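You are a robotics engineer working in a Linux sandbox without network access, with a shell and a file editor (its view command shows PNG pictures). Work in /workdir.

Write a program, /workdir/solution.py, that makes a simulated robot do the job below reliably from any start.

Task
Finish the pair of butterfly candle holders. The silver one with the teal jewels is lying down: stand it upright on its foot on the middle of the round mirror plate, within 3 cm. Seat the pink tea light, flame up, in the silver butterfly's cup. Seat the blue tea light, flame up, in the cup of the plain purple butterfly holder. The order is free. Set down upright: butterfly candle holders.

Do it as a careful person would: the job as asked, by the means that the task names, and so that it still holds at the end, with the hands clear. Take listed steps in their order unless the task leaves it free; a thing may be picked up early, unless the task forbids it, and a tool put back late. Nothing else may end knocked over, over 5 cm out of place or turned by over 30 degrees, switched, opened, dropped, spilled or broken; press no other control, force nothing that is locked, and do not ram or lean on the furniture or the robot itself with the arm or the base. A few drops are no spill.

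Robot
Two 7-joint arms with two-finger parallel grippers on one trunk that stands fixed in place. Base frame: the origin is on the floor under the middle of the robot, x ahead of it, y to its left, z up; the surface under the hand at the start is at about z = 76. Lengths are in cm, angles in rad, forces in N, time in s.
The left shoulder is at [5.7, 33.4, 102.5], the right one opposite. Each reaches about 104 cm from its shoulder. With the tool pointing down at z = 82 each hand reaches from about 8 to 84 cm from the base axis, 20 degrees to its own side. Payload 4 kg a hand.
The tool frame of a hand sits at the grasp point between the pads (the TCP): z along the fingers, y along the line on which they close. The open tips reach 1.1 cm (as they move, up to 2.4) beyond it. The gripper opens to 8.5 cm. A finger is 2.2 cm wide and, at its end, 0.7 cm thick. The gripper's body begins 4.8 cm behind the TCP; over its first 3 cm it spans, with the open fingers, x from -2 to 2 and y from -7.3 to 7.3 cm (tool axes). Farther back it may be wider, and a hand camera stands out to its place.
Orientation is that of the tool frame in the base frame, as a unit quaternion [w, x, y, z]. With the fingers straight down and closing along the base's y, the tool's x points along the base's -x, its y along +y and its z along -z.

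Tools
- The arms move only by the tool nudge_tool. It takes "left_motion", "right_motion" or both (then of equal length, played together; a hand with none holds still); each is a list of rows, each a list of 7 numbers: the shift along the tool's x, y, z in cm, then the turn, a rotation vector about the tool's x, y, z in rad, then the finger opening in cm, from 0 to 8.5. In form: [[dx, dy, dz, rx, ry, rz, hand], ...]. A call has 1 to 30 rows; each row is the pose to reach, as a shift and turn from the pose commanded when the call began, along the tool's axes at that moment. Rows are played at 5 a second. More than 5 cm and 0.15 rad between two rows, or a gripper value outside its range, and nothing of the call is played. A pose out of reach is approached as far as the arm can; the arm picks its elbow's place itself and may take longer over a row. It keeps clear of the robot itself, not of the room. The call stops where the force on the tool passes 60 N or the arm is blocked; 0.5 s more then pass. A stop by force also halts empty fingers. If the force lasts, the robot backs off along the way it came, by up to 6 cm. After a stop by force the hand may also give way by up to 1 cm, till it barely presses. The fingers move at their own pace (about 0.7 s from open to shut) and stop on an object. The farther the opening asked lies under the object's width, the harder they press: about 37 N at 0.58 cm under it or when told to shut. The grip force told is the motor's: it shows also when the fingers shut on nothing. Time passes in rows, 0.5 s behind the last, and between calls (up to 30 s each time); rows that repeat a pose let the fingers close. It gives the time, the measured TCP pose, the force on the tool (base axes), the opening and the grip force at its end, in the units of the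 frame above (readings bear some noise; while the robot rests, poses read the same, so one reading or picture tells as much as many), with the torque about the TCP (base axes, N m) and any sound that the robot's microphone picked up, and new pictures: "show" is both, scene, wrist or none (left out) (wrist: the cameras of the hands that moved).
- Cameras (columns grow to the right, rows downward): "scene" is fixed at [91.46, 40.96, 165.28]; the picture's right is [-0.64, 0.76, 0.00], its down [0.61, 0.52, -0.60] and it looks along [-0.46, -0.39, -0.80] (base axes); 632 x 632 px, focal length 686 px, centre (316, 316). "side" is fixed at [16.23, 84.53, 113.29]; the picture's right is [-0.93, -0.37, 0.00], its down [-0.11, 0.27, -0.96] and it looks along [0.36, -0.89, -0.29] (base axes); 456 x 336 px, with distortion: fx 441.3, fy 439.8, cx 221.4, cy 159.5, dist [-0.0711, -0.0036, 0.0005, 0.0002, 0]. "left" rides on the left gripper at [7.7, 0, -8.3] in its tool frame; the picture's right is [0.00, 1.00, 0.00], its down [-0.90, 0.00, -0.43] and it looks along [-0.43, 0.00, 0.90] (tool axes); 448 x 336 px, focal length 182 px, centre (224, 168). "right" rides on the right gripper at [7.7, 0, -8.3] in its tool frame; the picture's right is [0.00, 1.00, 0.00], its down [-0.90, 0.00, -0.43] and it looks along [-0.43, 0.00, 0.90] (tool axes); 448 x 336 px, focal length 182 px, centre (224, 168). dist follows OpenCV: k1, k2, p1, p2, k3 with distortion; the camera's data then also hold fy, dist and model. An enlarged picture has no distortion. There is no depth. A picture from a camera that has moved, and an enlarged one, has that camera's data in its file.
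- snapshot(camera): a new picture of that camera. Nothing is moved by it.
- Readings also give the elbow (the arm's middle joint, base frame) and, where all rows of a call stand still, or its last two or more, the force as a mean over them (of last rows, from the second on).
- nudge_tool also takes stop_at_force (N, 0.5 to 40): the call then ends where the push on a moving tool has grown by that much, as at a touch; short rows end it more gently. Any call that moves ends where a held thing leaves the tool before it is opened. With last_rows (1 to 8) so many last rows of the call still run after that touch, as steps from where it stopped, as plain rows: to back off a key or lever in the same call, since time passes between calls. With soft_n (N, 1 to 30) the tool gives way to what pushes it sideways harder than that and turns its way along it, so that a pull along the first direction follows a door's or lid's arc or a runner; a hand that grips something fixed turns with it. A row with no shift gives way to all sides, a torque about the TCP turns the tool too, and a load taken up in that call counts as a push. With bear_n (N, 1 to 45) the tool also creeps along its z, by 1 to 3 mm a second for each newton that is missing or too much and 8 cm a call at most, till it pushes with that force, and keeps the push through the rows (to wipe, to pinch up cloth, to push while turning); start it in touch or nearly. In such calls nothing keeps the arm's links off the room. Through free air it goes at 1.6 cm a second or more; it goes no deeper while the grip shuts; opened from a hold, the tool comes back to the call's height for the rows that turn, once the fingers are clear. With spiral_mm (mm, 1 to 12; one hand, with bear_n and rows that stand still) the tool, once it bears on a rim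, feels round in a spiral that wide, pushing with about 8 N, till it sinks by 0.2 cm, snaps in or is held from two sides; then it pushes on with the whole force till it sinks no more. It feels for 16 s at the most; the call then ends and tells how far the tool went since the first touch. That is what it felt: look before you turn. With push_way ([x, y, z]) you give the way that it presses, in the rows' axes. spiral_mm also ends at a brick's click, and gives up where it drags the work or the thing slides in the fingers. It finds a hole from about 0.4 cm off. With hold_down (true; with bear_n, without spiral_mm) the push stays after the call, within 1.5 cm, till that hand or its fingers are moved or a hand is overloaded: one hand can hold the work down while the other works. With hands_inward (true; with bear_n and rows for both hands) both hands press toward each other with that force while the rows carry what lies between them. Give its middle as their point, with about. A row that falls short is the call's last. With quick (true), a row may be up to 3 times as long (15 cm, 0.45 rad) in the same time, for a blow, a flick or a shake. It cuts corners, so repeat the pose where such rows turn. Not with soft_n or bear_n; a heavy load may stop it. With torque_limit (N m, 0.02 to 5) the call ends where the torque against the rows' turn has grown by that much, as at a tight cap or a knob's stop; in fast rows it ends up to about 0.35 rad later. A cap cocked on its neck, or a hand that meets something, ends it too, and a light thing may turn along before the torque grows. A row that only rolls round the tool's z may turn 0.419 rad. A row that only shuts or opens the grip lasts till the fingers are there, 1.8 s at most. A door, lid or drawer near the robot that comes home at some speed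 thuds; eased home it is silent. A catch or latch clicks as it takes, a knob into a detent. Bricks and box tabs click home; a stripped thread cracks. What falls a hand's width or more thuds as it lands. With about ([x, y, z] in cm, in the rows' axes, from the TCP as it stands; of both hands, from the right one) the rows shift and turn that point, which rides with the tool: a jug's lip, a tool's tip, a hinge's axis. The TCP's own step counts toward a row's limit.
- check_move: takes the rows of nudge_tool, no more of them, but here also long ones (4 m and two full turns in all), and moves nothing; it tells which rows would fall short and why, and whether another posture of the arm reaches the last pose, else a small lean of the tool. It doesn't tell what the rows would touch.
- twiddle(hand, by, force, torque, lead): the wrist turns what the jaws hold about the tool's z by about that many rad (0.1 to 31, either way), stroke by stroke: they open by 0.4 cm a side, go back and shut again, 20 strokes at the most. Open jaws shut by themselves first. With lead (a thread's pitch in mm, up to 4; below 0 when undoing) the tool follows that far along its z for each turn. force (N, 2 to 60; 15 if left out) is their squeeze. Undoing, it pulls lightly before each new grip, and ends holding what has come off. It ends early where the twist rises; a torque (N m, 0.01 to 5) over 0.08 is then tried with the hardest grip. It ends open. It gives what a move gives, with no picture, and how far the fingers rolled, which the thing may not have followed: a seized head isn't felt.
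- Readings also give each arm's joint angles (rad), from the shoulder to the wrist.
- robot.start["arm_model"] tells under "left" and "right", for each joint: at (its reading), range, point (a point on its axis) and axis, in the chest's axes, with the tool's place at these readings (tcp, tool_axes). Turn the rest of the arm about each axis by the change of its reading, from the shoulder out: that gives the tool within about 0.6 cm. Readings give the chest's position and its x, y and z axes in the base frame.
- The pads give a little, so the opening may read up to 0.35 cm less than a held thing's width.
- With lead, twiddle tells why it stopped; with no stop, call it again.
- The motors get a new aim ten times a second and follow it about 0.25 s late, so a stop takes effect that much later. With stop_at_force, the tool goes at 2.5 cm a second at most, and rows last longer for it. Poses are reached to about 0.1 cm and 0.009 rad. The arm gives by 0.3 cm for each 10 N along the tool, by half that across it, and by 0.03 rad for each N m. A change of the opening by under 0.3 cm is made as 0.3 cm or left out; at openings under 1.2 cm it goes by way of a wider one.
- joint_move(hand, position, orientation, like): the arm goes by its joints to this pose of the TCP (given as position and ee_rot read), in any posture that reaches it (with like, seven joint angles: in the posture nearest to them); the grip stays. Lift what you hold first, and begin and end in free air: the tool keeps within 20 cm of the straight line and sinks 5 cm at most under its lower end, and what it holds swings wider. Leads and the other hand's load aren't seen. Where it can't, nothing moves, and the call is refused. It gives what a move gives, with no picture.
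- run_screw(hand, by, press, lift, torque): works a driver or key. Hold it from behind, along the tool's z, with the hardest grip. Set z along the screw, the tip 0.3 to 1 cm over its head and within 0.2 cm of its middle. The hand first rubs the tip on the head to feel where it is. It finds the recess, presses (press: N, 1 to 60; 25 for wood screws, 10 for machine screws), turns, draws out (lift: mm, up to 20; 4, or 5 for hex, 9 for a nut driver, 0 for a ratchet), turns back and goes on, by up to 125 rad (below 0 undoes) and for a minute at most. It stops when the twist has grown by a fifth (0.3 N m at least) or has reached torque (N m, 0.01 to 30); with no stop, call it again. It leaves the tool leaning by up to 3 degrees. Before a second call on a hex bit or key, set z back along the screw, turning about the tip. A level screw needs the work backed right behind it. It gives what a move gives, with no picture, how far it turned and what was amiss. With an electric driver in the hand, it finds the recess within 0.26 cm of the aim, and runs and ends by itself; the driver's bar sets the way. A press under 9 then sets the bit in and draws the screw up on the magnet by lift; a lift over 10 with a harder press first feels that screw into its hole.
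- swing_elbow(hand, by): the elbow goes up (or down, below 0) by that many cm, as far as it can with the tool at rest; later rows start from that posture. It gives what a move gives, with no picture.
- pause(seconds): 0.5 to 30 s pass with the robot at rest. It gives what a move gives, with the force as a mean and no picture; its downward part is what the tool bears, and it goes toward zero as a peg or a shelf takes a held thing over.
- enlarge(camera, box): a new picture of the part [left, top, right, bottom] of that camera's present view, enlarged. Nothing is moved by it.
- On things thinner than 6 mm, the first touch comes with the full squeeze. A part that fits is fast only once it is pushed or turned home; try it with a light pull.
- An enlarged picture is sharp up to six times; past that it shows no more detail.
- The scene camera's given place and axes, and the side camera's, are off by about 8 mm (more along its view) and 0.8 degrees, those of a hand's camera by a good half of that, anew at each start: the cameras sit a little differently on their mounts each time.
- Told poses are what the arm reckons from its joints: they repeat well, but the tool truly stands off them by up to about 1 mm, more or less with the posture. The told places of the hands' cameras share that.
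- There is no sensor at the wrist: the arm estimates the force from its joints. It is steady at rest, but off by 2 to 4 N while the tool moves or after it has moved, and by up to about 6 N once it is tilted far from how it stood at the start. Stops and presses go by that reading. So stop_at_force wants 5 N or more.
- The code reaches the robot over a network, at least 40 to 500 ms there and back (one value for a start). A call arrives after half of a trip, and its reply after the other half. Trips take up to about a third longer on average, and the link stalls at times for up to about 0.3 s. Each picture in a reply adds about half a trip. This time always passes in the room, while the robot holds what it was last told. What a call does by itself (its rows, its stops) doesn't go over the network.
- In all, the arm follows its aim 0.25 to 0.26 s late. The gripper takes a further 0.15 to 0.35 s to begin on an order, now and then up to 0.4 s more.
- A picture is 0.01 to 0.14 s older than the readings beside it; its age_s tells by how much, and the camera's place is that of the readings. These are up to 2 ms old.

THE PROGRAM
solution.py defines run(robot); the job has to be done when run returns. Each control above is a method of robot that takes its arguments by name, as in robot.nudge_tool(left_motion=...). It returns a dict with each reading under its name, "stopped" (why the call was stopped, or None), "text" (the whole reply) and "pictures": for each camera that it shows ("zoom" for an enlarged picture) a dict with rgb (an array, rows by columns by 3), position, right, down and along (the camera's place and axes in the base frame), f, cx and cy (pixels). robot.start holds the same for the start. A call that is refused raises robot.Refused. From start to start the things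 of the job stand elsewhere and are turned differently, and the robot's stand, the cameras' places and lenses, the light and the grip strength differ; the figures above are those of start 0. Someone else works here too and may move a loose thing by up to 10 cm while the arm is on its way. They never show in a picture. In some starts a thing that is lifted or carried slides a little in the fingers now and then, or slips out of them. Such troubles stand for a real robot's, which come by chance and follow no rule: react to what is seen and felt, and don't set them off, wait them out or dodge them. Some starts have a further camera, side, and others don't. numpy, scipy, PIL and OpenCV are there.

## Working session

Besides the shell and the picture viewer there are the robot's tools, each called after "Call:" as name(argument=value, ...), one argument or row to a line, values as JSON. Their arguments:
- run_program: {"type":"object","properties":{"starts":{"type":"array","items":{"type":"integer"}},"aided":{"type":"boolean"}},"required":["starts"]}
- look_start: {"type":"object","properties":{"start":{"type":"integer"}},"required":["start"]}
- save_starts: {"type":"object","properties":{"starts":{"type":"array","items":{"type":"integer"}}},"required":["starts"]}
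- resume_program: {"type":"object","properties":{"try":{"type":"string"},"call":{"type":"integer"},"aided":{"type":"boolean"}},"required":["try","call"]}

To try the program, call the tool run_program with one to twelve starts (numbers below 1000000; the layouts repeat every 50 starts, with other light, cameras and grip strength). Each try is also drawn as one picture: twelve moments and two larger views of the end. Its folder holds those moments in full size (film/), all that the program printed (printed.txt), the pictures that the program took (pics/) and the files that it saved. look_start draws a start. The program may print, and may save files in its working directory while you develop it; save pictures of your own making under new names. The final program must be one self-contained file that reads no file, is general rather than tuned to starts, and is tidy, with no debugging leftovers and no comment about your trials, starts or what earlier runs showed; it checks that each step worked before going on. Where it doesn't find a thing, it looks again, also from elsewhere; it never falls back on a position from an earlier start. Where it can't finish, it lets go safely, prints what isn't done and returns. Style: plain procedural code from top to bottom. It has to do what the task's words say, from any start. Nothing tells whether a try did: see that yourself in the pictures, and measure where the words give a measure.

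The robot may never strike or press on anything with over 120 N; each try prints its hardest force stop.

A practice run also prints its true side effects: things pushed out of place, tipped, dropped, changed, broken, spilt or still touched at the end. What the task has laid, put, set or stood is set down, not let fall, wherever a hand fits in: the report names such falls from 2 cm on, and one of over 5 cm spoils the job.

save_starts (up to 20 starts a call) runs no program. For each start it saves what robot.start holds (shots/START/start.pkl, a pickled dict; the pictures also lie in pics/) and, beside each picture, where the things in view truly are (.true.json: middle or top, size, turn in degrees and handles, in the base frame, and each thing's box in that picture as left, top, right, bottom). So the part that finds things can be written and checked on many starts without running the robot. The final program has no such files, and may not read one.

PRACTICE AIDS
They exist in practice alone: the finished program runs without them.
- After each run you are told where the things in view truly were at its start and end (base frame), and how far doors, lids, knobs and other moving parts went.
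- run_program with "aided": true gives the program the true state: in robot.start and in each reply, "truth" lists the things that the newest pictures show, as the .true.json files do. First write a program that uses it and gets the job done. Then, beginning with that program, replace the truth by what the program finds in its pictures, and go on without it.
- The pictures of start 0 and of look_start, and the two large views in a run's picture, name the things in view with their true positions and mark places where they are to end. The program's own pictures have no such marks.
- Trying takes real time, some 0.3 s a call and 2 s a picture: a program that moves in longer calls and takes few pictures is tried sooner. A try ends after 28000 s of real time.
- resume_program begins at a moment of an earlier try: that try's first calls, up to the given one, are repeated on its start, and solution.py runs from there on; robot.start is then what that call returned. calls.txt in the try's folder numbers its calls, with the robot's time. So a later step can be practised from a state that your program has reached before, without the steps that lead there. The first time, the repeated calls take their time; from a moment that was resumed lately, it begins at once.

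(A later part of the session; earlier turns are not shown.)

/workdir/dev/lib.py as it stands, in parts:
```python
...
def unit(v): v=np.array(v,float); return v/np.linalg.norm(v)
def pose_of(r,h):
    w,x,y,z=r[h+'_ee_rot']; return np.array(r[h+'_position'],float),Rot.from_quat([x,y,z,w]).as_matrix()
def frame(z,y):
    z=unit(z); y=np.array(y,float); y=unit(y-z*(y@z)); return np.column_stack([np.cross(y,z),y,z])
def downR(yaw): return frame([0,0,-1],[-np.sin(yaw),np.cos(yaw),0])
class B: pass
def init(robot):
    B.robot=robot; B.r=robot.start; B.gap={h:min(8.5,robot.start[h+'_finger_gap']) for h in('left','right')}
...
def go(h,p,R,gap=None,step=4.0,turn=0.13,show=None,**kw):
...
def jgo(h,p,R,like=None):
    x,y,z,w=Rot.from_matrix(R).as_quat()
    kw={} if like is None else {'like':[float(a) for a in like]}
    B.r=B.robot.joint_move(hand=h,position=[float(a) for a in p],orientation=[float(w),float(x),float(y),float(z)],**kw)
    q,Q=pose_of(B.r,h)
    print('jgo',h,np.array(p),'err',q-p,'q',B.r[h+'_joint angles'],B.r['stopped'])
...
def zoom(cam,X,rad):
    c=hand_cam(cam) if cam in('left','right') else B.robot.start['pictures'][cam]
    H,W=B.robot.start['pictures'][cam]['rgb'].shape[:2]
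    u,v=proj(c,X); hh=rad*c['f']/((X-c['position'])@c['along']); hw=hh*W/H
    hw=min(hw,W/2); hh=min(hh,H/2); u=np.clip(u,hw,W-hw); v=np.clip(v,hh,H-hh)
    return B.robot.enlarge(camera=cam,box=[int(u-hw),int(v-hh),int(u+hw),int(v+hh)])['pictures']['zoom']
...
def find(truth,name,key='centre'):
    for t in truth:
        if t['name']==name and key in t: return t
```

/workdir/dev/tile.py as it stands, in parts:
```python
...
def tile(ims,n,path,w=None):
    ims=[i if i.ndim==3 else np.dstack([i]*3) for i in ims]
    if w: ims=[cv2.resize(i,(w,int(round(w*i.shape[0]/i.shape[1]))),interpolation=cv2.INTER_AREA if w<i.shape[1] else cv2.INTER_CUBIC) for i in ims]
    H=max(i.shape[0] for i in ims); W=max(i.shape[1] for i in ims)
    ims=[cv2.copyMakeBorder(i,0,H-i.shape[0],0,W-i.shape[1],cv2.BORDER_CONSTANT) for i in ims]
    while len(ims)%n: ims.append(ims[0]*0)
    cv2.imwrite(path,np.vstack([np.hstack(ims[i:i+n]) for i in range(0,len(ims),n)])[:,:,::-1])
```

View /workdir/dev/a.png

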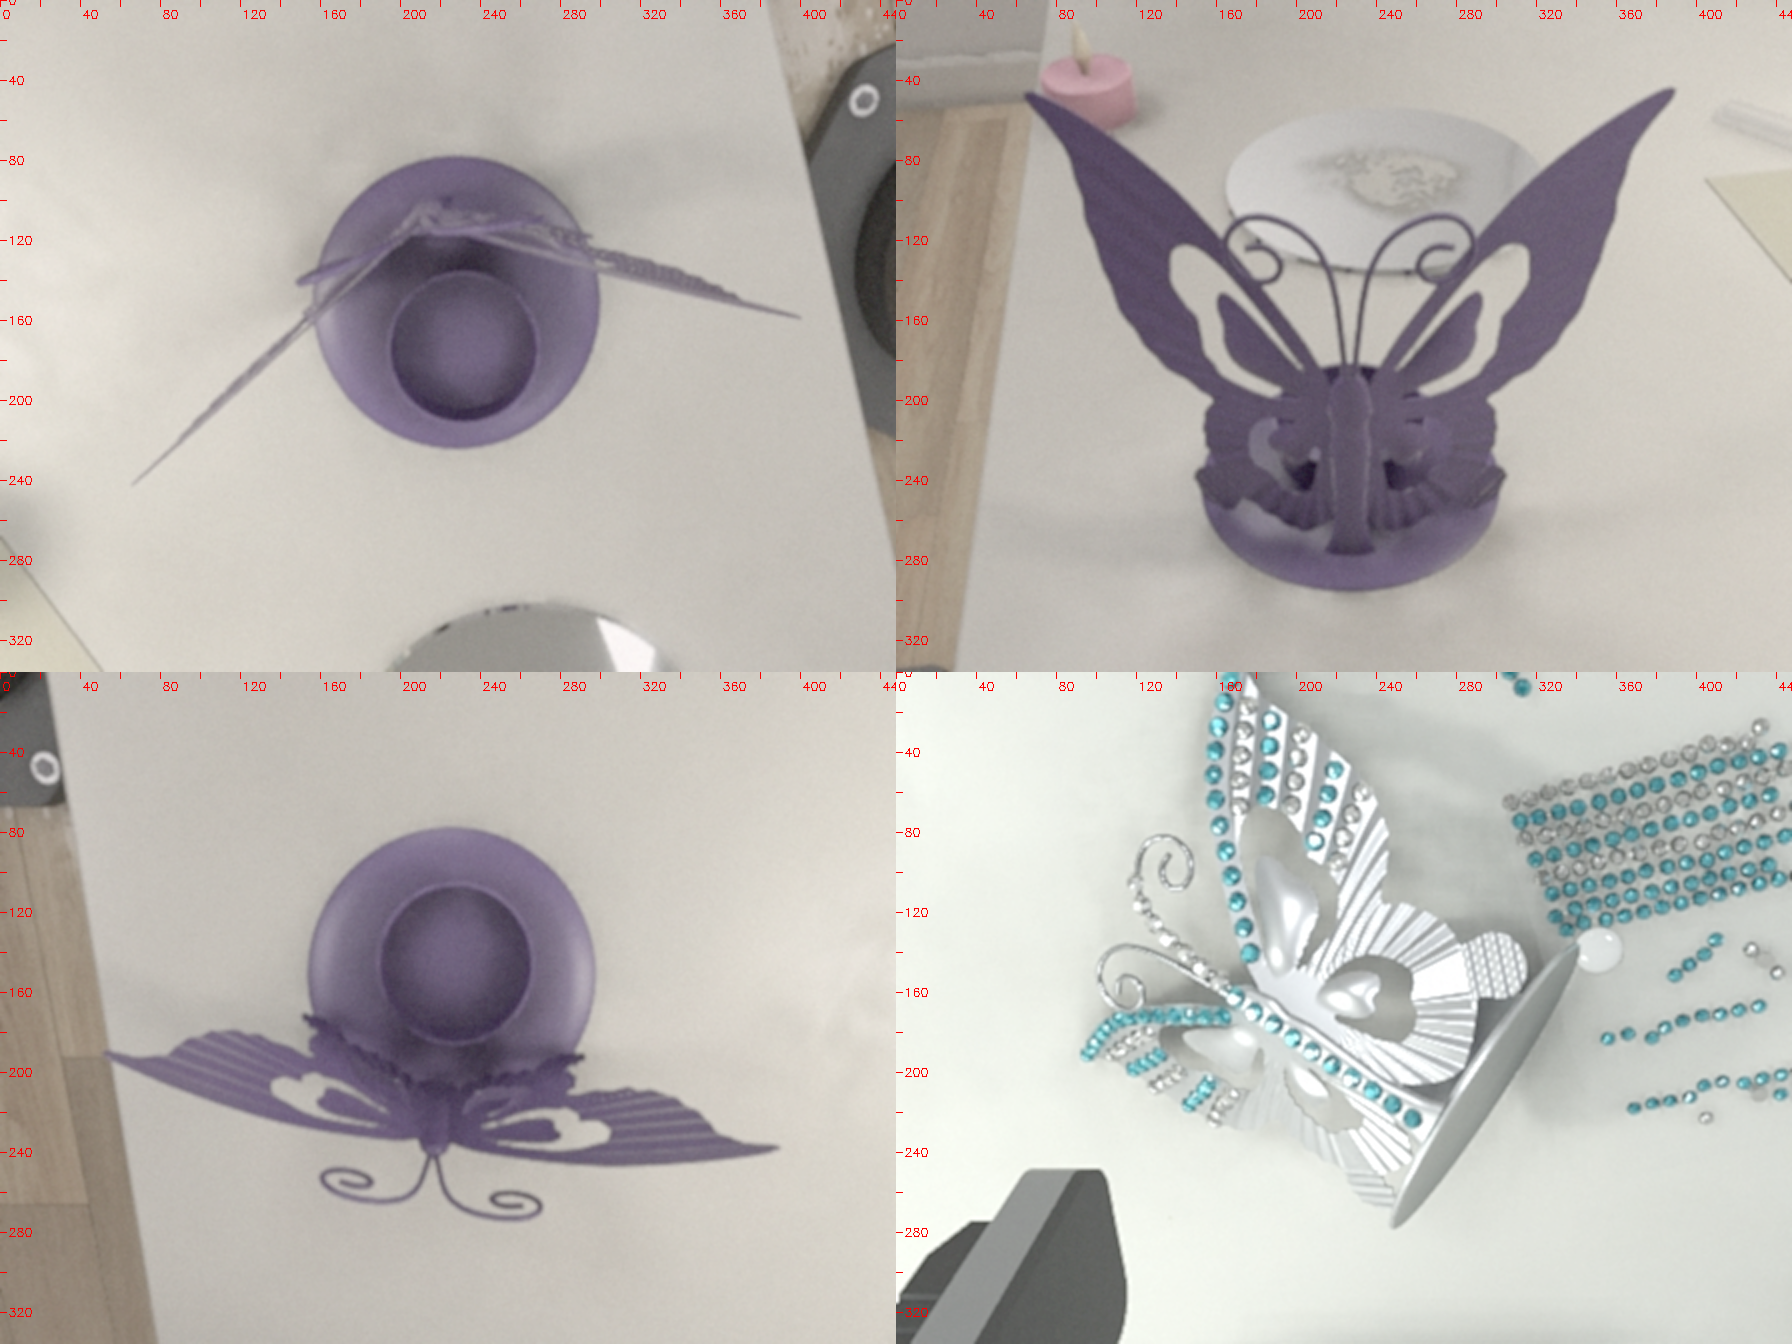

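```bash
cd /workdir/dev; cat > m2.py <<'E'
import pickle,tile,cv2,numpy as np,json
from scipy.optimize import least_squares
from scipy.spatial.transform import Rotation as Rot
from scipy import ndimage as ni
np.set_printoptions(precision=3,suppress=True)
o=pickle.load(open('../runs/005_start0/shots.pkl','rb'))
def purple(im):
    f=im.astype(np.float32)+4
    l=np.log(f); return l[...,2]-l[...,1]
def cam(i,c):
    _,h,(p,R),z=o[i]
    M=R@Rot.from_rotvec(c[3:]).as_matrix()@R.T
    return dict(position=z['position']+R@c[:3],A=np.array([M@z['right'],M@z['down'],M@z['along']]),f=z['f'],cx=z['cx'],cy=z['cy'])
def proj(c,X):
    d=(X-c['position'])@c['A'].T
    return d[...,:2]/d[...,2:]*c['f']+[c['cx'],c['cy']]
def W(p,X): return Rot.from_euler('z',p[2]).apply(X)+[p[0],p[1],76.0]
def circ(t,r,y,z): return np.c_[r*np.cos(t),y+r*np.sin(t),z+0*t]
# params: cam6, x,y,yaw, Rf, cupy,Rc,Hc, tip xyz
x=np.array([0,0,0,0,0,0, 50.5,-27.3,-0.14, 4.0,0.8,2.1,1.7, 6.4,0.5,10.65])
tips={2:[(66,242),(400,158)],7:[(389,45),(65,46)],5:[(389,238),(52,190)],6:[(394,131),(90,286)],4:[(314,326),(97,61)]}
for it,rng in enumerate((14,8,4,3,2)):
    obs=[]
    for i in range(8):
        c=cam(i,x[:6]); im=o[i][3]['rgb']; g=cv2.GaussianBlur(im.astype(np.float32).mean(2),(0,0),0.7); pu=cv2.GaussianBlur(purple(im),(0,0),0.7)
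        for kind in ('foot','cup'):
            if i==7 and kind=='cup': continue
            if kind=='cup' and it<2: continue
            t=np.linspace(0.1,np.pi-0.1,40) if i!=7 else np.linspace(np.pi+0.3,2*np.pi-0.3,40)
            if kind=='cup': t=np.linspace(-0.7,np.pi+0.7,50)
            f=(lambda t,x:circ(t,x[9],0,0.05)) if kind=='foot' else (lambda t,x:circ(t,x[11],x[10],x[12]))
            u=proj(c,W(x[6:9],f(t,x))); v=proj(c,W(x[6:9],f(t+0.01,x)))-u; n=np.c_[v[:,1],-v[:,0]]; n/=np.linalg.norm(n,axis=1)[:,None]
            n*=np.sign(((u-u.mean(0))*n).sum(1))[:,None]
            s=np.arange(-rng,rng+.01,0.25); P=u[:,None]+n[:,None]*s[None,:,None]
            pr=ni.map_coordinates(g,[P[...,1],P[...,0]],order=3)
            sc=np.gradient(pr,axis=1) if kind=='foot' else -np.gradient(np.gradient(pr,axis=1),axis=1)
            k=sc.argmax(1); obs.append((i,f,t,P[np.arange(len(t)),k],n))
    def res(x):
        r=[]
        for i,f,t,P,n in obs: r.append(((proj(cam(i,x[:6]),W(x[6:9],f(t,x)))-P)*n).sum(1))
        for i,tp in tips.items():
            u=proj(cam(i,x[:6]),W(x[6:9],np.array([[x[13],x[14],x[15]],[-x[13],x[14],x[15]]])))
            tp=np.array(tp); 
            if np.linalg.norm(u-tp)>np.linalg.norm(u-tp[::-1]): tp=tp[::-1]
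            r.append((u-tp).ravel()*1.5)
        r.append(x[:3]/0.4);r.append(x[3:6]/0.008); r.append([(x[15]-10.68)*30])
        return np.concatenate(r)
    S=least_squares(res,x,loss='soft_l1',f_scale=0.7); x=S.x; print(x,np.median(abs(S.fun)),S.fun[-27:-7])
pickle.dump(x,open('m2.pkl','wb'))
E
python3 m2.py
```

```text
[ -0.034  -0.049   0.556  -0.      0.002   0.001  50.492 -27.299  -0.141
   4.233  -0.26    5.779   1.698   6.326  -0.247  10.626] 0.19839501633237616 [-0.373 -0.333 -1.072  0.763 -0.021 -0.194 -0.419 -0.112  0.338 -0.54
 -0.217 -0.166  0.679 -0.682  0.549  0.425 -0.419  1.209  0.727  1.137]
[  -0.032   -0.05     0.545   -0.       0.002    0.001   50.491  -27.3
   -0.141    4.237   71.774  105.605 -213.738    6.329   -0.246   10.629] 0.244238509730497 [-0.371 -0.331 -1.096  0.726  0.009 -0.144 -0.391 -0.167  0.32  -0.573
 -0.229 -0.158  0.642 -0.711  0.549  0.429 -0.417  1.187  0.7    1.149]
[   0.021   -0.064    0.505   -0.001    0.       0.002   50.492  -27.302
   -0.145    4.247   73.602  107.231 -220.663    6.346   -0.232   10.64 ] 0.4263655581219632 [-0.213  0.049 -0.734  2.63   0.186  0.215 -0.453 -0.166  0.371  0.135
 -0.077 -0.742  0.97   0.214  0.115  0.046 -0.468  1.612  1.889  0.864]
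[   0.008   -0.075    0.518   -0.001    0.001    0.003   50.492  -27.301
   -0.148    4.244   82.552  119.602 -251.592    6.34    -0.231   10.637] 0.41625440480309484 [-0.216 -0.492 -0.451  3.234  0.124  0.157 -0.342 -0.403  0.377  0.516
  0.114 -1.52   1.351  0.68  -0.088 -0.489 -0.698  1.769  2.756  0.165]
[   0.008   -0.078    0.54    -0.002    0.001    0.004   50.492  -27.3
   -0.15     4.24    87.19   125.803 -267.822    6.334   -0.231   10.632] 0.3306094433831934 [-0.179 -0.574 -0.341  3.608  0.078  0.144 -0.311 -0.419  0.376  0.753
  0.211 -1.701  1.497  0.978 -0.141 -0.612 -0.781  1.883  3.1    0.035]
```

```bash
cd /workdir/dev; sed -i 's|r.append(\[(x\[15\]-10.68)\*30\])|r.append([(x[15]-10.68)*30]); r.append((x[10:13]-[0.8,2.1,1.7])*0.3)|' m2.py; python3 m2.py | tail -3
cat > m3.py <<'E'
exec(open('m2.py').read().split('# params')[0])
x=pickle.load(open('m2.pkl','rb'))
# back-project onto wing planes for trial hinge
def backproj(c,im,y0,lean,ang,side,res=0.02):
    uu,vv=np.meshgrid(np.arange(0,8,res),np.arange(11.5,-0.5,-res))
    X=np.stack([side*uu*np.cos(ang),y0+uu*np.sin(ang)+lean*vv,vv],-1)
    P=proj(c,W(x[6:9],X.reshape(-1,3))).reshape(*uu.shape,2).astype(np.float32)
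    return cv2.remap(im,P[...,0],P[...,1],cv2.INTER_LINEAR,borderMode=cv2.BORDER_CONSTANT)
def cost(q):
    y0,lean=q; ang=np.arctan2(x[14]-y0-lean*x[15],x[13])
    tot=0
    ims=[]
    for i in (5,6,7):
        for sd in(1,-1):
            ims.append(np.clip(backproj(cam(i,x[:6]),purple(o[i][3]['rgb']),y0,lean,ang,sd,0.05)/0.2,0,1))
    a=np.array(ims)[:,:130]
    return a.var(0).mean(),np.degrees(ang)
for lean in(-0.1,-0.05,0,0.05):
    print(lean,[ '%.4f/%.0f'%cost((y0-lean*7,lean)) for y0 in(-3.6,-3.4,-3.2,-3,-2.8,-2.6,-2.4,-2.2)])
E
python3 m3.py
```

```text
[ -0.038  -0.055   0.558  -0.      0.002   0.001  50.489 -27.299  -0.14
   4.234   0.813   2.108   1.745   6.325  -0.247  10.625] 0.24506362347005972 [ 0.609 -0.1   -0.146 -0.474 -0.176  0.288 -0.649 -0.311 -0.127  0.578
 -0.735  0.523  0.518 -0.39   1.101  0.615  1.047 -0.095 -0.138  1.396]
-0.1 ['0.0409/30', '0.0372/29', '0.0306/28', '0.0377/26', '0.0480/25', '0.0558/23', '0.0641/22', '0.0728/20']
-0.05 ['0.0378/29', '0.0311/28', '0.0194/26', '0.0264/25', '0.0401/23', '0.0500/22', '0.0591/20', '0.0679/19']
0 ['0.0429/28', '0.0338/26', '0.0184/25', '0.0118/24', '0.0302/22', '0.0413/20', '0.0529/19', '0.0618/17']
0.05 ['0.0524/27', '0.0434/25', '0.0324/24', '0.0171/22', '0.0265/21', '0.0378/19', '0.0493/17', '0.0575/16']
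```

```bash
cd /workdir/dev; cat >> m3.py <<'E'
from scipy.optimize import minimize
q=minimize(lambda q:cost(q)[0],[-3.05,0.005],method='Nelder-Mead').x; print(q,cost(q))
y0,lean=q; ang=np.radians(cost(q)[1])
def ext(path):
    j=json.load(open(path+'.json')); im=cv2.imread(path+'.png')[:,:,::-1].copy()
    c=dict(position=np.array(j['position']),A=np.array([j['right'],j['down'],j['along']]),f=j['f'],cx=j['cx'],cy=j['cy']); return c,im
T=np.array([[x[13],x[14],x[15]],[-x[13],x[14],x[15]]])
ims=[]
for path,tp in(('../runs/004_start0/pics/002_zoom',np.array([[822-800,358],[1320-800,68]])*632/800),('../runs/004_start0/pics/004_zoom',np.array([[1024-800,919-800],[1399-800,966-800]])*456/800)):
    c,im=ext(path); u=proj(c,W(x[6:9],T)); print(u-tp); d=(tp-u).mean(0); c['cx']+=d[0]; c['cy']+=d[1]
    for sd in(1,-1): ims.append(backproj(c,im,y0,lean,ang,sd))
ims.append(backproj(cam(7,x[:6]),o[7][3]['rgb'],y0,lean,ang,1))
out=[]
for im in ims[:1]+ims[2:3]+ims[4:]:
    im=cv2.resize((255*(im/255.)**0.6).astype(np.uint8),None,fx=1.5,fy=1.5)
    for k in range(12):
        cv2.line(im,(k*75,0),(k*75,900),(255,0,0),1); cv2.line(im,(0,int((11.5-k)*75)),(600,int((11.5-k)*75)),(255,0,0),1); cv2.putText(im,str(k),(2,int((11.5-k)*75)),0,0.5,(255,255,0),1)
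    out.append(im)
tile.tile(out,3,'a.png'); pickle.dump(ims,open('wing.pkl','wb'))
E
python3 m3.py | tail -5
```

```text
[-3.078  0.002] (np.float32(0.008602765), np.float64(23.94293099367858))
[[63.32  16.929]
 [57.697 22.705]]
[[ 2.797 -6.206]
 [ 2.571 -6.695]]
```

View /workdir/dev/a.png

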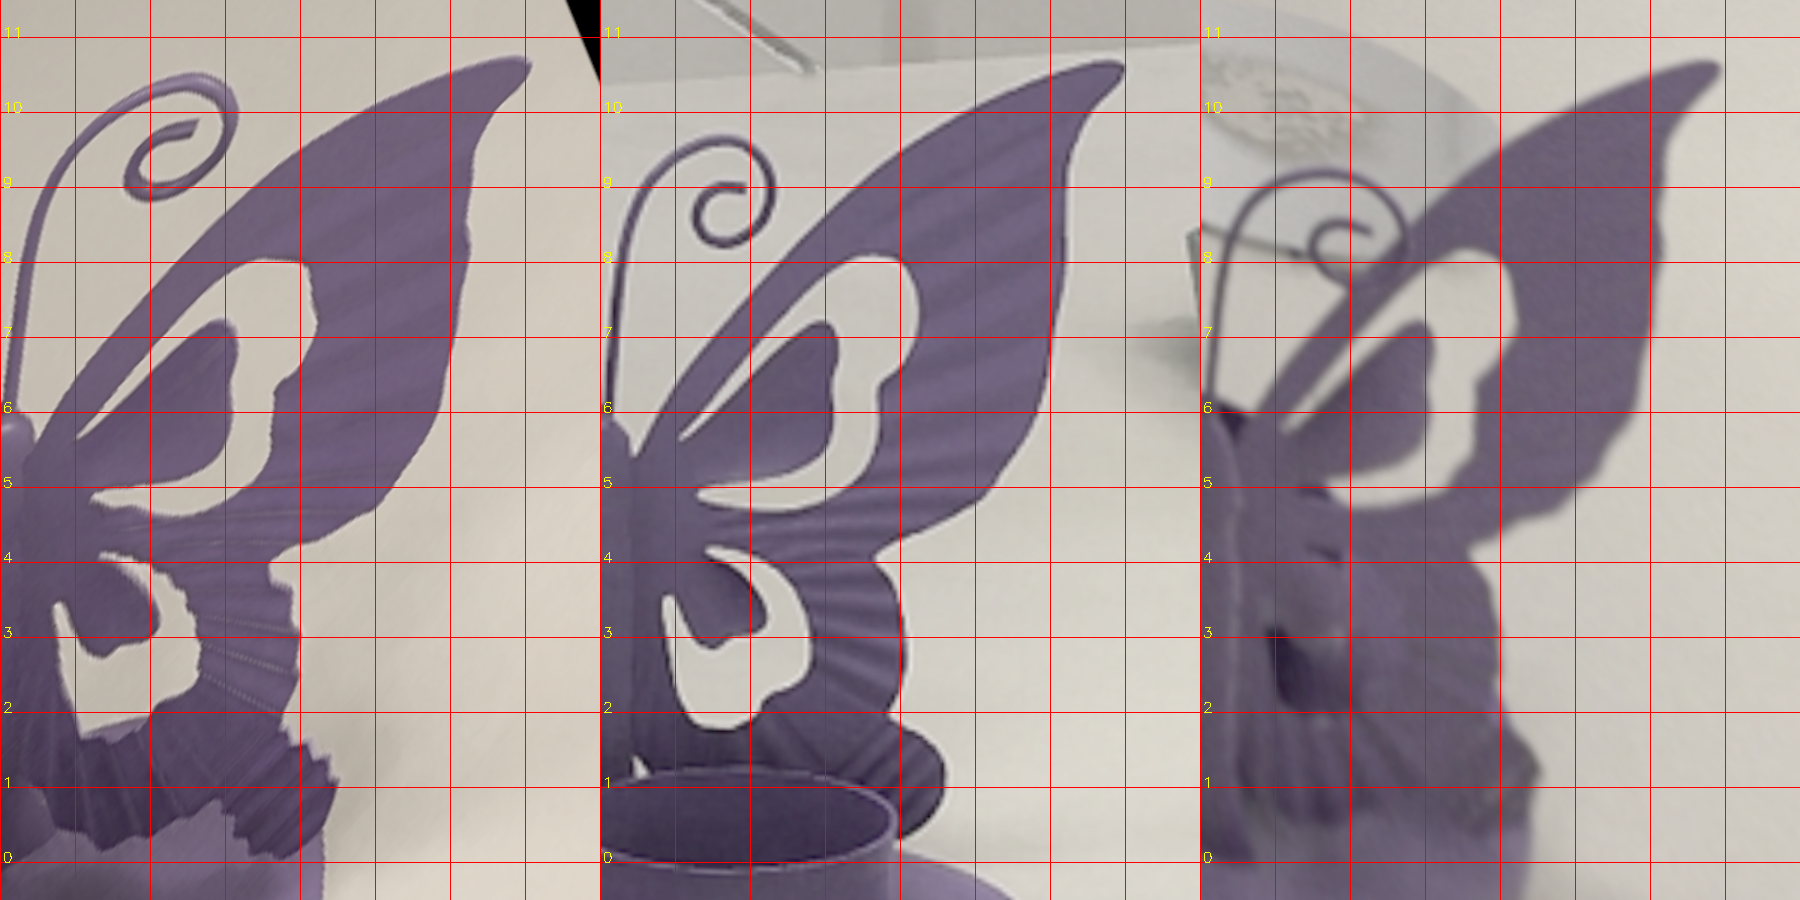

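```bash
cd /workdir; cat > dev/exp.py <<'E'
def run(robot):
    init(robot)
    out=[]
    c=robot.start['pictures']['side']
    X=np.array([42,28,100.])
    v=unit(c['position']-X); v[2]=0; az=np.arctan2(v[1],v[0])
    go('right',[45,-35,102],downR(0))
    for yaw,gap in ((az-np.pi/2,8.5),(az-np.pi,8.5),(az-np.pi,7.4),(az-np.pi,3.8),(az-np.pi,0)):
        go('left',X,downR(yaw),gap); robot.pause(seconds=1.5)
        z=zoom('side',X+[0,0,7],11); out.append((gap,pose_of(B.r,'left'),z,robot.snapshot(camera='left')['pictures']['left']))
    pickle.dump(out,open('shots.pkl','wb'))
E
cat dev/lib.py dev/exp.py > solution.py
cd dev; python3 - <<'E'
import pickle,tile,cv2,numpy as np
ims=[]
for s,c in((2,'scene'),(2,'side'),(9,'side'),(0,'side')):
    d=pickle.load(open(f'../shots/{s}/start.pkl','rb')); im=d['pictures'][c]['rgb']
    if c=='scene': im=im[296:,176:]
    ims.append(cv2.resize(im,None,fx=1.5,fy=1.5))
tile.tile(ims,2,'b.png')
E
```

```text
(no output)
```

Call:
run_program(
  starts=[0],
)

```text
start 0: the program ran to its end; ended at 21 s after 21 calls; force stops 0; side effects: none; picture: runs/006_start0/film.png
truly, at the start (base frame, cm): jewelled butterfly candle holder middle [77.9, 10.3, 77.8], turned 154.0 degrees; mirror candle plate top [54.2, -11.4, 76.3], turned 101.0 degrees; pink battery tea light middle [42.7, -3.3, 77.8], turned 115.0 degrees; tea light cup top [80.1, 14.7, 79.0], turned 154.0 degrees; blue battery tea light middle [47.4, 38.6, 77.8], turned -178.0 degrees; plain holder cup top [50.6, -26.5, 76.4], turned 0.0 degrees; plain butterfly candle holder middle [50.5, -27.3, 81.4], turned -8.0 degrees; hot glue stick middle [71.9, -29.0, 87.3], turned 10.0 degrees; mirror candle plate middle [54.2, -11.4, 76.1],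 turned 101.0 degrees; glue gun switch middle [73.9, -28.6, 89.3], slid to 0.0 (shut 0.0, open 0.7); glue gun trigger middle [75.8, -28.3, 83.8], slid to -0.0 (shut 0.0, open 0.8); cordless glue gun middle [77.6, -28.0, 82.5], turned 10.0 degrees; hot glue stick middle [71.7, -12.3, 76.5], turned 123.0 degrees; hot glue stick middle [72.7, -11.6, 76.5], turned 128.0 degrees; seven-stone rhinestone strip middle [69.0, 39.1, 76.1], turned -86.0 degrees; tweezers leg middle [72.0, 28.3, 76.4], turned to -0.0 degrees (shut 0.0, open 4.0)
truly, at the end (base frame, cm): jewelled butterfly candle holder middle [77.9, 10.3, 77.8], turned 154.0 degrees; mirror candle plate top [54.2, -11.4, 76.3], turned 101.0 degrees; pink battery tea light middle [42.7, -3.3, 77.8], turned 115.0 degrees; tea light cup top [80.1, 14.7, 79.0], turned 154.0 degrees; blue battery tea light middle [47.4, 38.6, 77.8], turned -178.0 degrees; plain holder cup top [50.6, -26.5, 76.4], turned 0.0 degrees; plain butterfly candle holder middle [50.5, -27.3, 81.4], turned -8.0 degrees; hot glue stick middle [71.9, -29.0, 87.3], turned 10.0 degrees; glue gun switch middle [73.9, -28.6, 89.3], slid to 0.0 (shut 0.0, open 0.7); mirror candle plate middle [54.2, -11.4, 76.1], turned 101.0 degrees; glue gun trigger middle [75.8, -28.3, 83.8], slid to -0.0 (shut 0.0, open 0.8); cordless glue gun middle [77.6, -28.0, 82.5], turned 10.0 degrees; hot glue stick middle [68.7, -48.0, 76.5], turned -90.0 degrees; seven-stone rhinestone strip middle [69.0, 39.1, 76.1], turned -86.0 degrees; hot glue stick middle [69.9, -48.2, 76.5], turned -90.0 degrees; glue stick tray middle [70.0, -48.0, 76.9], turned -90.0 degrees
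truly, parts that move: glue gun switch slides from 0 (shut) to 7 (open) mm: 0 at the start, 0 to 0 on the way, 0 at the end; glue gun trigger slides from 0 (shut) to 8 (open) mm: -0 at the start, -0 to -0 on the way, -0 at the end; tweezers leg turns from 0 (shut) to 4 (open) degrees: -0 at the start, -0 to -0 on the way, -0 at the end
go right [ 45 -35 102] err [-0.1   0.02  0.03] 0.006 F [-0.1, 2.9, -0.5] gap 8.52 0.0 q [-0.888, 0.482, -1.237, 1.665, 0.466, 1.33, 2.716] None
go left [ 42.  28. 100.] err [-0.02  0.09  0.01] 0.006 F [1.3, -1.6, -0.4] gap 8.52 0.0 q [-0.639, 0.33, -1.011, 1.787, 0.305, 1.192, 2.248] None
go left [ 42.  28. 100.] err [ 0.03 -0.04  0.  ] 0.008 F [-1.4, -1.6, 0.1] gap 8.52 0.1 q [-0.71, 1.023, -1.922, 1.784, 0.951, 1.744, 3.061] None
go left [ 42.  28. 100.] err [ 0.02 -0.04 -0.02] 0.003 F [-0.6, -0.7, -0.4] gap 7.44 0.1 q [-0.709, 1.018, -1.916, 1.784, 0.949, 1.742, 3.053] None
go left [ 42.  28. 100.] err [-0.06  0.02  0.01] 0.003 F [-0.5, -0.8, -0.1] gap 3.84 0.2 q [-0.712, 1.018, -1.918, 1.785, 0.948, 1.742, 3.053] None
go left [ 42.  28. 100.] err [ 0.   -0.07  0.  ] 0.003 F [0.5, -0.2, -0.8] gap 0.0 26.7 q [-0.709, 1.018, -1.916, 1.784, 0.948, 1.742, 3.053] None
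```

View /workdir/dev/b.png

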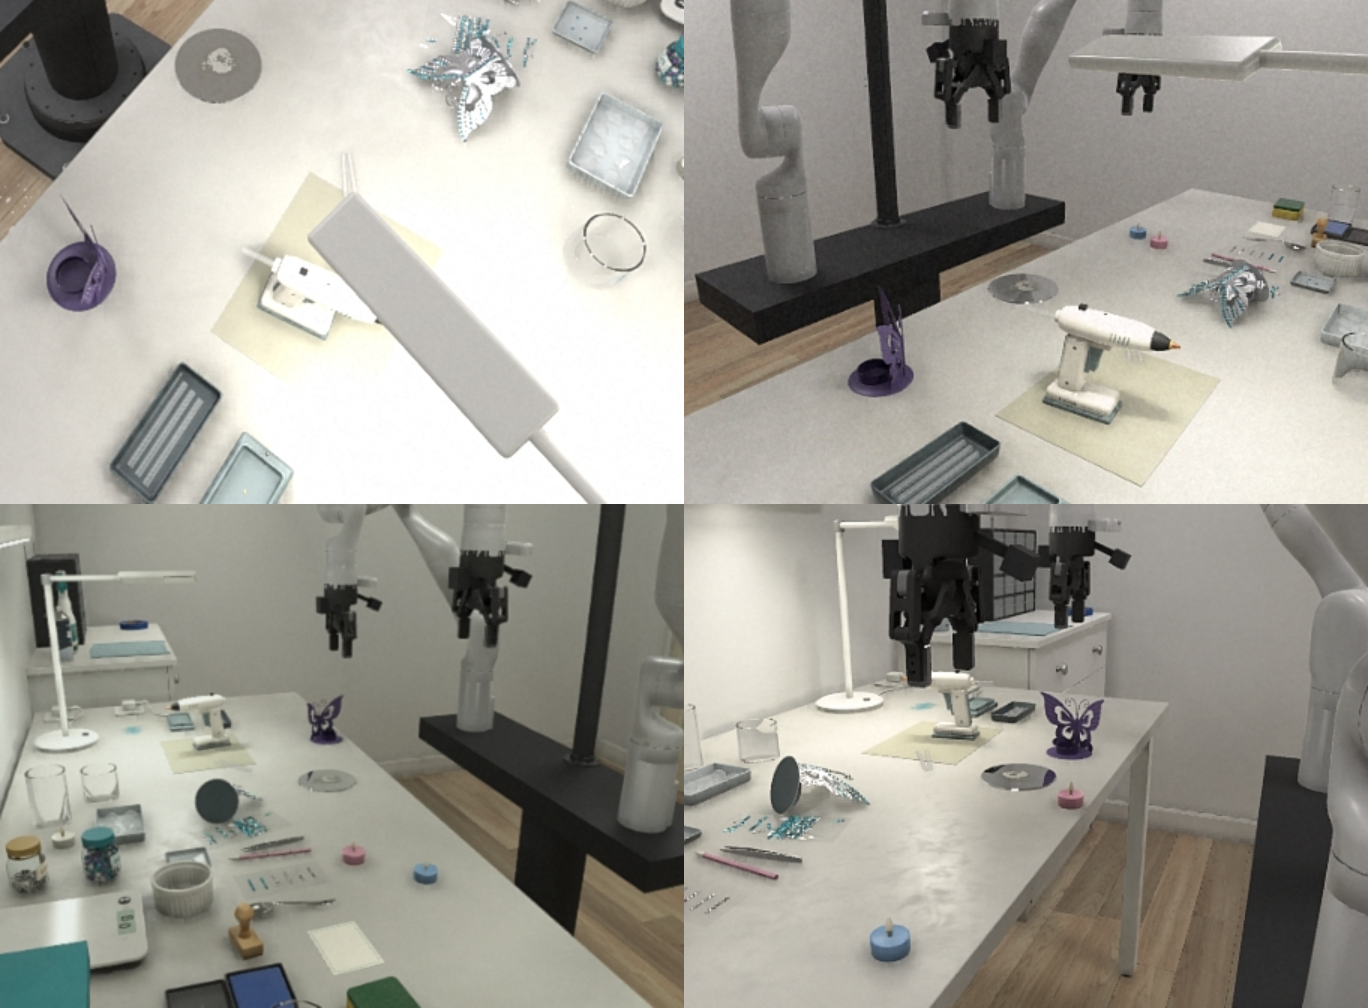

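```bash
cd /workdir/dev; python3 - <<'E'
import pickle,tile,cv2,numpy as np
d=pickle.load(open('../shots/2/start.pkl','rb'))['pictures']
def ray(c,u,v):
    x=(u-c['cx'])/c['f']; y=(v-c['cy'])/c.get('fy',c['f'])
    if 'dist' in c: x,y=cv2.undistortPoints(np.array([[[x,y]]]),np.eye(3),c['dist'])[0,0]
    r=c['along']+x*c['right']+y*c['down']; return c['position'],r/np.linalg.norm(r)
def tri(rs):
    A=sum(np.eye(3)-np.outer(r,r) for p,r in rs); b=sum((np.eye(3)-np.outer(r,r))@p for p,r in rs); return np.linalg.solve(A,b)
print('lamp',tri([ray(d['scene'],381.3,454.7),ray(d['side'],257.3,40)]),tri([ray(d['scene'],505/1.5+176,457/1.5+296),ray(d['side'],(1246-684)/1.5,66/1.5)]))
o=pickle.load(open('../runs/006_start0/shots.pkl','rb'))
ims=[]
for k,(gap,(p,R),z,w) in enumerate(o):
    a=R[:,0] if k==0 else R[:,1]
    uu,vv=np.meshgrid(np.arange(-12,12,0.04),np.arange(-19,4,0.04))
    X=p+uu[...,None]*a+vv[...,None]*R[:,2]-z['position']
    D=X@z['along']; im=cv2.remap(z['rgb'],(z['cx']+z['f']*(X@z['right'])/D).astype('f'),(z['cy']+z['f']*(X@z['down'])/D).astype('f'),cv2.INTER_CUBIC)
    im=(255*(im/255.)**0.55).astype(np.uint8)
    for t in range(-12,12,2): cv2.line(im,(int((t+12)*25),0),(int((t+12)*25),600),(255,0,0),1); cv2.putText(im,str(t),(int((t+12)*25),570),0,0.4,(0,0,255))
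    for t in range(-18,4,2): cv2.line(im,(0,int((t+19)*25)),(600,int((t+19)*25)),(255,0,0),1); cv2.putText(im,str(t),(0,int((t+19)*25)),0,0.4,(0,0,255))
    ims.append(im)
tile.tile([ims[0],ims[1],ims[3]]+[cv2.resize(o[i][3]['rgb'],(600,450)) for i in (1,3,4)],3,'a.png')
E
```

```text
lamp [ 74.422558   -38.98339555 116.58904613] [ 91.51893225 -43.49695585 116.70326601]
```

View /workdir/dev/a.png

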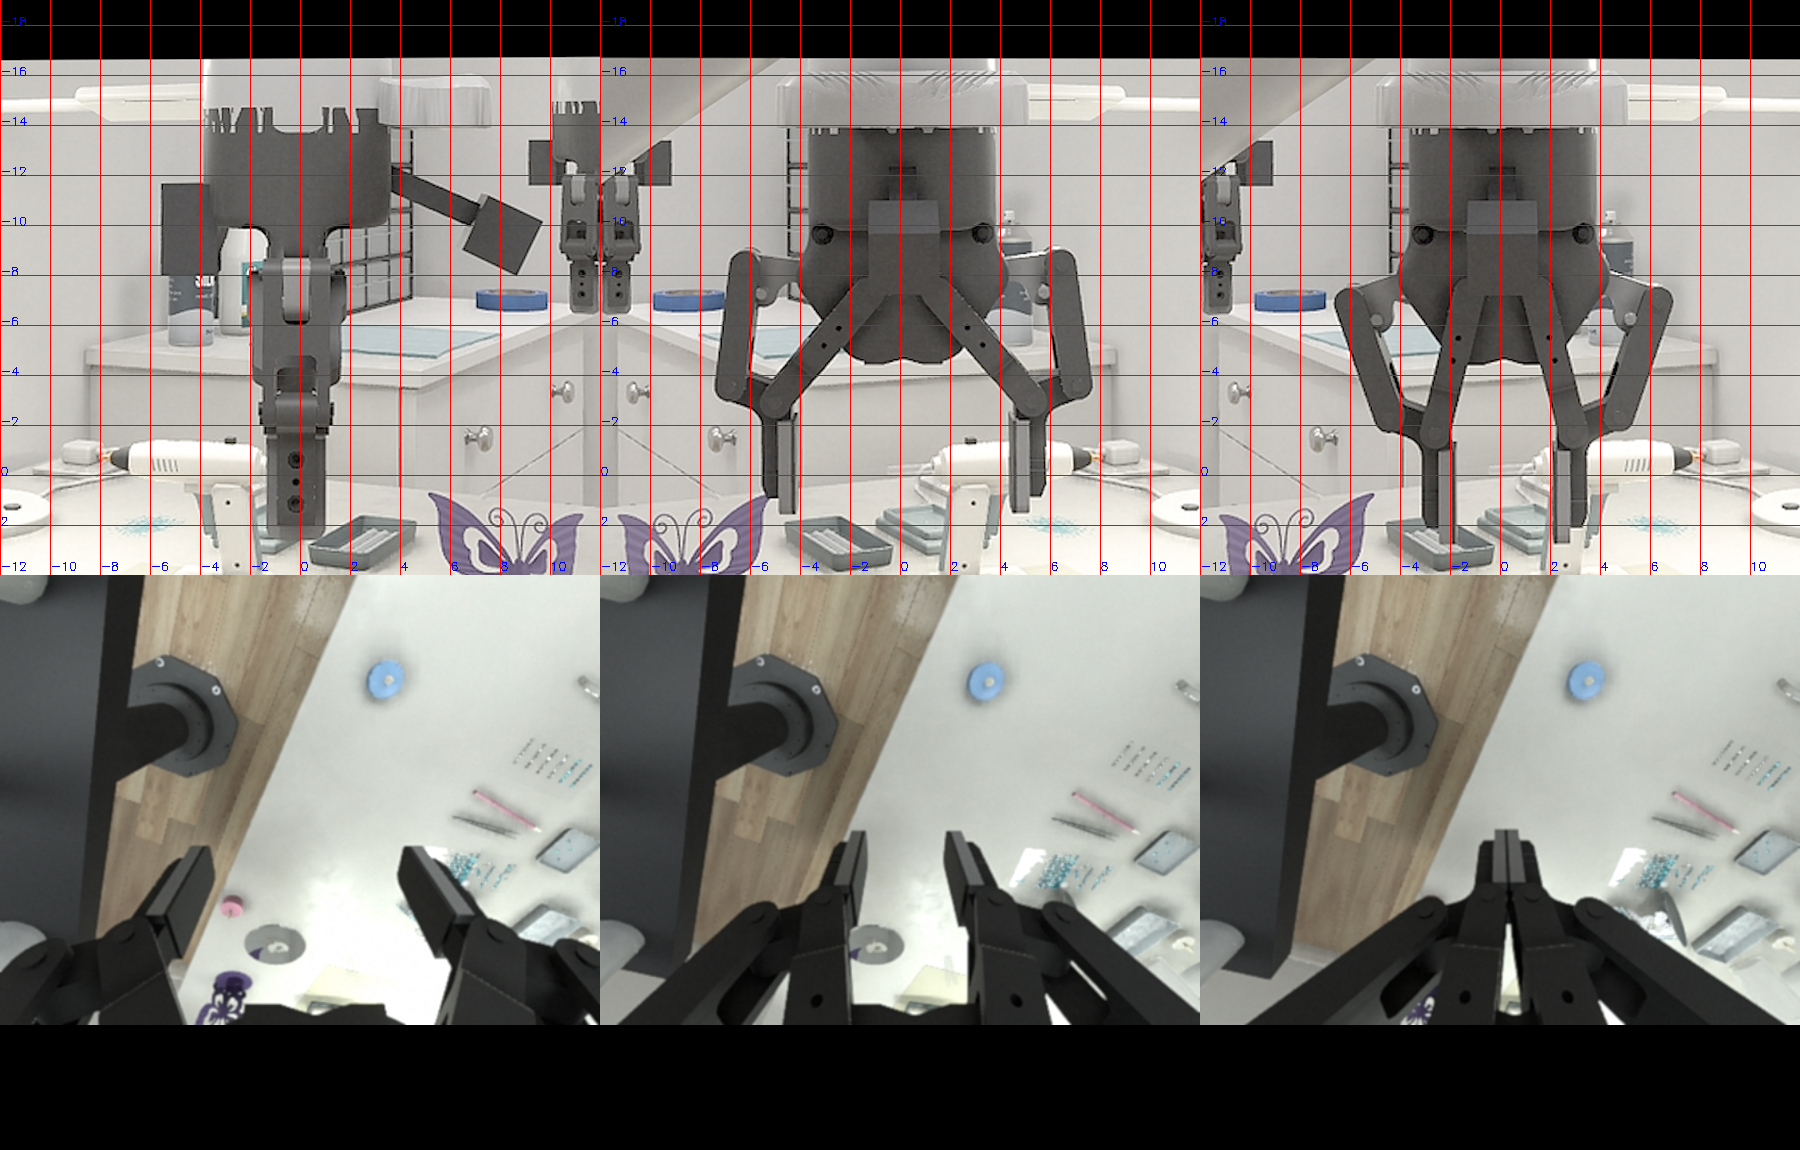

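```bash
cd /workdir; cat > dev/exp.py <<'E'
def holder_pose(truth):
    t=find(truth,'jewelled butterfly candle holder')
    R=Rot.from_euler('ZX',[t['yaw'],-t['tilt']],degrees=True).as_matrix()
    return np.array(t['centre'])-5.35*R[:,2],R
def st():
    r=B.robot.snapshot(camera='scene'); t=find(r['truth'],'jewelled butterfly candle holder'); print('   truth',t and (t['centre'],t['yaw'],t['tilt']))
def run(robot):
    init(robot)
    o,Ro=holder_pose(robot.start['truth'])
    a=np.radians(22)
    G=frame([0,np.cos(a),-np.sin(a)],[1,0,0])
    if G[2,0]<0: G=frame([0,np.cos(a),-np.sin(a)],[-1,0,0])
    g=np.array([0,-1.43,3.1])-G[:,2]*0.3
    p=o+Ro@g; R=Ro@G
    go('left',[40,45,105],downR(0))
    jgo('right',p-R[:,2]*10+[0,0,10],R)
    go('right',p-R[:,2]*8,R,show='wrist')
    go('right',p-R[:,2]*3,R)
    go('right',p,R,step=0.5,stop_at_force=6,show='wrist'); st()
    zoom('side',o,9); zoom('scene',o,9)
    for k in range(2): go('right',p,R,0)
    robot.snapshot(camera='right')
    zoom('side',o,9); zoom('scene',o,9); st()
    go('right',p+[0,0,10],R,step=2,show='wrist'); st()
    M=np.array([54.2,-11.4,76.3])
    R2=Rot.from_euler('z',20-90,degrees=True).as_matrix()
    go('right',M+R2@g+[0,0,8],R2@G,step=2,turn=0.08,show='wrist'); st()
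    go('right',M+R2@g+[0,0,1.5],R2@G,step=2); zoom('side',M+[0,0,5],12);
    go('right',M+R2@g+[0,0,-0.5],R2@G,step=0.3,stop_at_force=6,show='wrist'); st()
    q,Q=pose_of(B.r,'right')
    for k in range(2): go('right',q,Q,8.5)
    st()
    go('right',q-Q[:,2]*8,Q,step=1,show='wrist'); st()
E
cat dev/lib.py dev/exp.py > solution.py
```

```text
(no output)
```

Call:
run_program(
  starts=[0],
  aided=true,
)

```text
start 0: the program ran to its end; ended at 45 s after 28 calls; force stops 0; side effects: none; picture: runs/007_start0/film.png
truly, at the start (base frame, cm): jewelled butterfly candle holder middle [77.9, 10.3, 77.8], turned 154.0 degrees; mirror candle plate top [54.2, -11.4, 76.3], turned 101.0 degrees; pink battery tea light middle [42.7, -3.3, 77.8], turned 115.0 degrees; tea light cup top [80.1, 14.7, 79.0], turned 154.0 degrees; blue battery tea light middle [47.4, 38.6, 77.8], turned -178.0 degrees; plain holder cup top [50.6, -26.5, 76.4], turned 0.0 degrees; plain butterfly candle holder middle [50.5, -27.3, 81.4], turned -8.0 degrees; hot glue stick middle [71.9, -29.0, 87.3], turned 10.0 degrees; mirror candle plate middle [54.2, -11.4, 76.1], turned 101.0 degrees; glue gun switch middle [73.9, -28.6, 89.3], slid to 0.0 (shut 0.0, open 0.7); glue gun trigger middle [75.8, -28.3, 83.8], slid to -0.0 (shut 0.0, open 0.8); cordless glue gun middle [77.6, -28.0, 82.5], turned 10.0 degrees; hot glue stick middle [71.7, -12.3, 76.5], turned 123.0 degrees; hot glue stick middle [72.7, -11.6, 76.5], turned 128.0 degrees; seven-stone rhinestone strip middle [69.0, 39.1, 76.1], turned -86.0 degrees; tweezers leg middle [72.0, 28.3, 76.4], turned to -0.0 degrees (shut 0.0, open 4.0)
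truly, at the end (base frame, cm): jewelled butterfly candle holder middle [54.8, -11.6, 81.7], turned -65.0 degrees; mirror candle plate top [54.2, -11.4, 76.3], turned 101.0 degrees; pink battery tea light middle [42.7, -3.3, 77.8], turned 115.0 degrees; tea light cup top [55.5, -11.3, 76.7], turned -65.0 degrees; blue battery tea light middle [47.4, 38.6, 77.8], turned -178.0 degrees; plain holder cup top [50.6, -26.5, 76.4], turned 0.0 degrees; mirror candle plate middle [54.2, -11.4, 76.1], turned 101.0 degrees; plain butterfly candle holder middle [50.5, -27.3, 81.4], turned -8.0 degrees; hot glue stick middle [71.7, -12.3, 76.5], turned 123.0 degrees; hot glue stick middle [72.7, -11.6, 76.5], turned 128.0 degrees; hot glue stick middle [71.9, -29.0, 87.3], turned 10.0 degrees; silicone glue mat middle [76.7, -24.4, 76.1], turned -88.0 degrees; cordless glue gun middle [77.6, -28.0, 82.5], turned 10.0 degrees; glue gun switch middle [73.9, -28.6, 89.3], slid to 0.0 (shut 0.0, open 0.7); glue gun trigger middle [75.8, -28.3, 83.8], slid to -0.0 (shut 0.0, open 0.8); three-stone rhinestone strip middle [70.5, 15.2, 76.1], turned -144.0 degrees
truly, parts that move: glue gun switch slides from 0 (shut) to 7 (open) mm: 0 at the start, 0 to 0 on the way, 0 at the end; glue gun trigger slides from 0 (shut) to 8 (open) mm: -0 at the start, -0 to -0 on the way, -0 at the end; tweezers leg turns from 0 (shut) to 4 (open) degrees: -0 at the start, -0 to -0 on the way, -0 at the end

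jgo right [75.37  5.11 97.28] err [ 0.03  0.03 -0.03] q [0.346, 0.89, 0.115, 1.002, -0.892, 0.86, -1.845] None
go right [75.99  6.38 85.86] err [-0.01 -0.04  0.18] 0.011 F [0.5, 1.3, -2.7] gap 8.52 0.1 q [0.325, 1.038, 0.024, 1.063, -0.981, 0.682, -1.674] None
go right [77.54  9.56 82.33] err [-0.    0.03 -0.09] 0.006 F [0.1, 1.4, -1.4] gap 8.52 0.2 q [0.372, 1.157, 0.049, 0.915, -0.967, 0.682, -1.73] None
go right [78.47 11.47 80.21] err [-0.02 -0.01  0.01] 0.005 F [-0.1, 0.9, -0.6] gap 8.52 0.1 q [0.393, 1.23, 0.058, 0.82, -0.963, 0.688, -1.765] None
   truth ([77.9, 10.3, 77.8], 154.0, 113)
go right [78.47 11.47 80.21] err [-0.04  0.03  0.01] 0.004 F [-0.3, 0.3, 0.7] gap 7.37 36.4 q [0.396, 1.227, 0.059, 0.824, -0.962, 0.681, -1.765] None
go right [78.47 11.47 80.21] err [-0.05  0.03  0.  ] 0.004 F [-0.2, 0.7, 1.3] gap 7.37 37.0 q [0.396, 1.227, 0.059, 0.824, -0.962, 0.681, -1.765] None
   truth ([77.9, 10.3, 77.8], 154.0, 113)
go right [78.47 11.47 90.21] err [ 0.02  0.04 -0.11] 0.008 F [1.6, -0.2, -1.8] gap 7.37 36.4 q [0.417, 1.103, 0.134, 0.777, -0.892, 0.819, -1.941] None
   truth ([78.0, 10.2, 87.8], 154.0, 113)
go right [ 52.59 -11.98  87.51] err [0.54 0.33 0.12] 0.038 F [3.2, -0.8, -1.5] gap 7.37 36.6 q [-0.29, 1.77, -1.513, 2.529, -0.213, -1.913, 1.534] None
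   truth ([54.9, -11.2, 89.8], -71.0, 2)
go right [ 52.59 -11.98  81.01] err [-0.08 -0.11 -0.12] 0.002 F [2.9, -0.4, -2.2] gap 7.37 36.8 q [-0.353, 1.899, -1.25, 2.496, 0.07, -1.841, 1.545] None
go right [ 52.59 -11.98  79.01] err [0.04 0.05 0.51] 0.003 F [2.4, 0.7, 0.8] gap 7.37 36.5 q [-0.361, 1.916, -1.199, 2.473, 0.117, -1.815, 1.527] stopped in row 7 (right hand): the force on the tool changed by as much as was asked; the commanded pose now lies on the row's line, as far along as the tool got
   truth ([54.3, -11.4, 81.7], -70.0, 0)
go right [ 52.63 -11.93  79.52] err [ 0.05  0.03 -0.04] 0.005 F [2.3, 0.8, -0.9] gap 8.47 0.0 q [-0.36, 1.915, -1.197, 2.47, 0.119, -1.819, 1.529] None
go right [ 52.63 -11.93  79.52] err [-0.01 -0.05  0.1 ] 0.005 F [2.9, 0.8, -1.5] gap 8.47 0.1 q [-0.36, 1.913, -1.199, 2.475, 0.117, -1.822, 1.529] None
   truth ([54.3, -11.4, 81.7], -70.0, 0)
go right [ 45.66 -14.47  82.51] err [ 5.79  2.41 -1.7 ] 0.034 F [3.5, -1.4, -2.5] gap 8.47 0.2 q [-0.377, 2.075, -1.354, 2.52, 0.152, -1.859, 1.801] stopped in row 3 (right hand): the arm was blocked (upper arm on something outside); the commanded pose is now the measured one
   truth ([54.8, -11.6, 81.7], -65.0, 0)
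```

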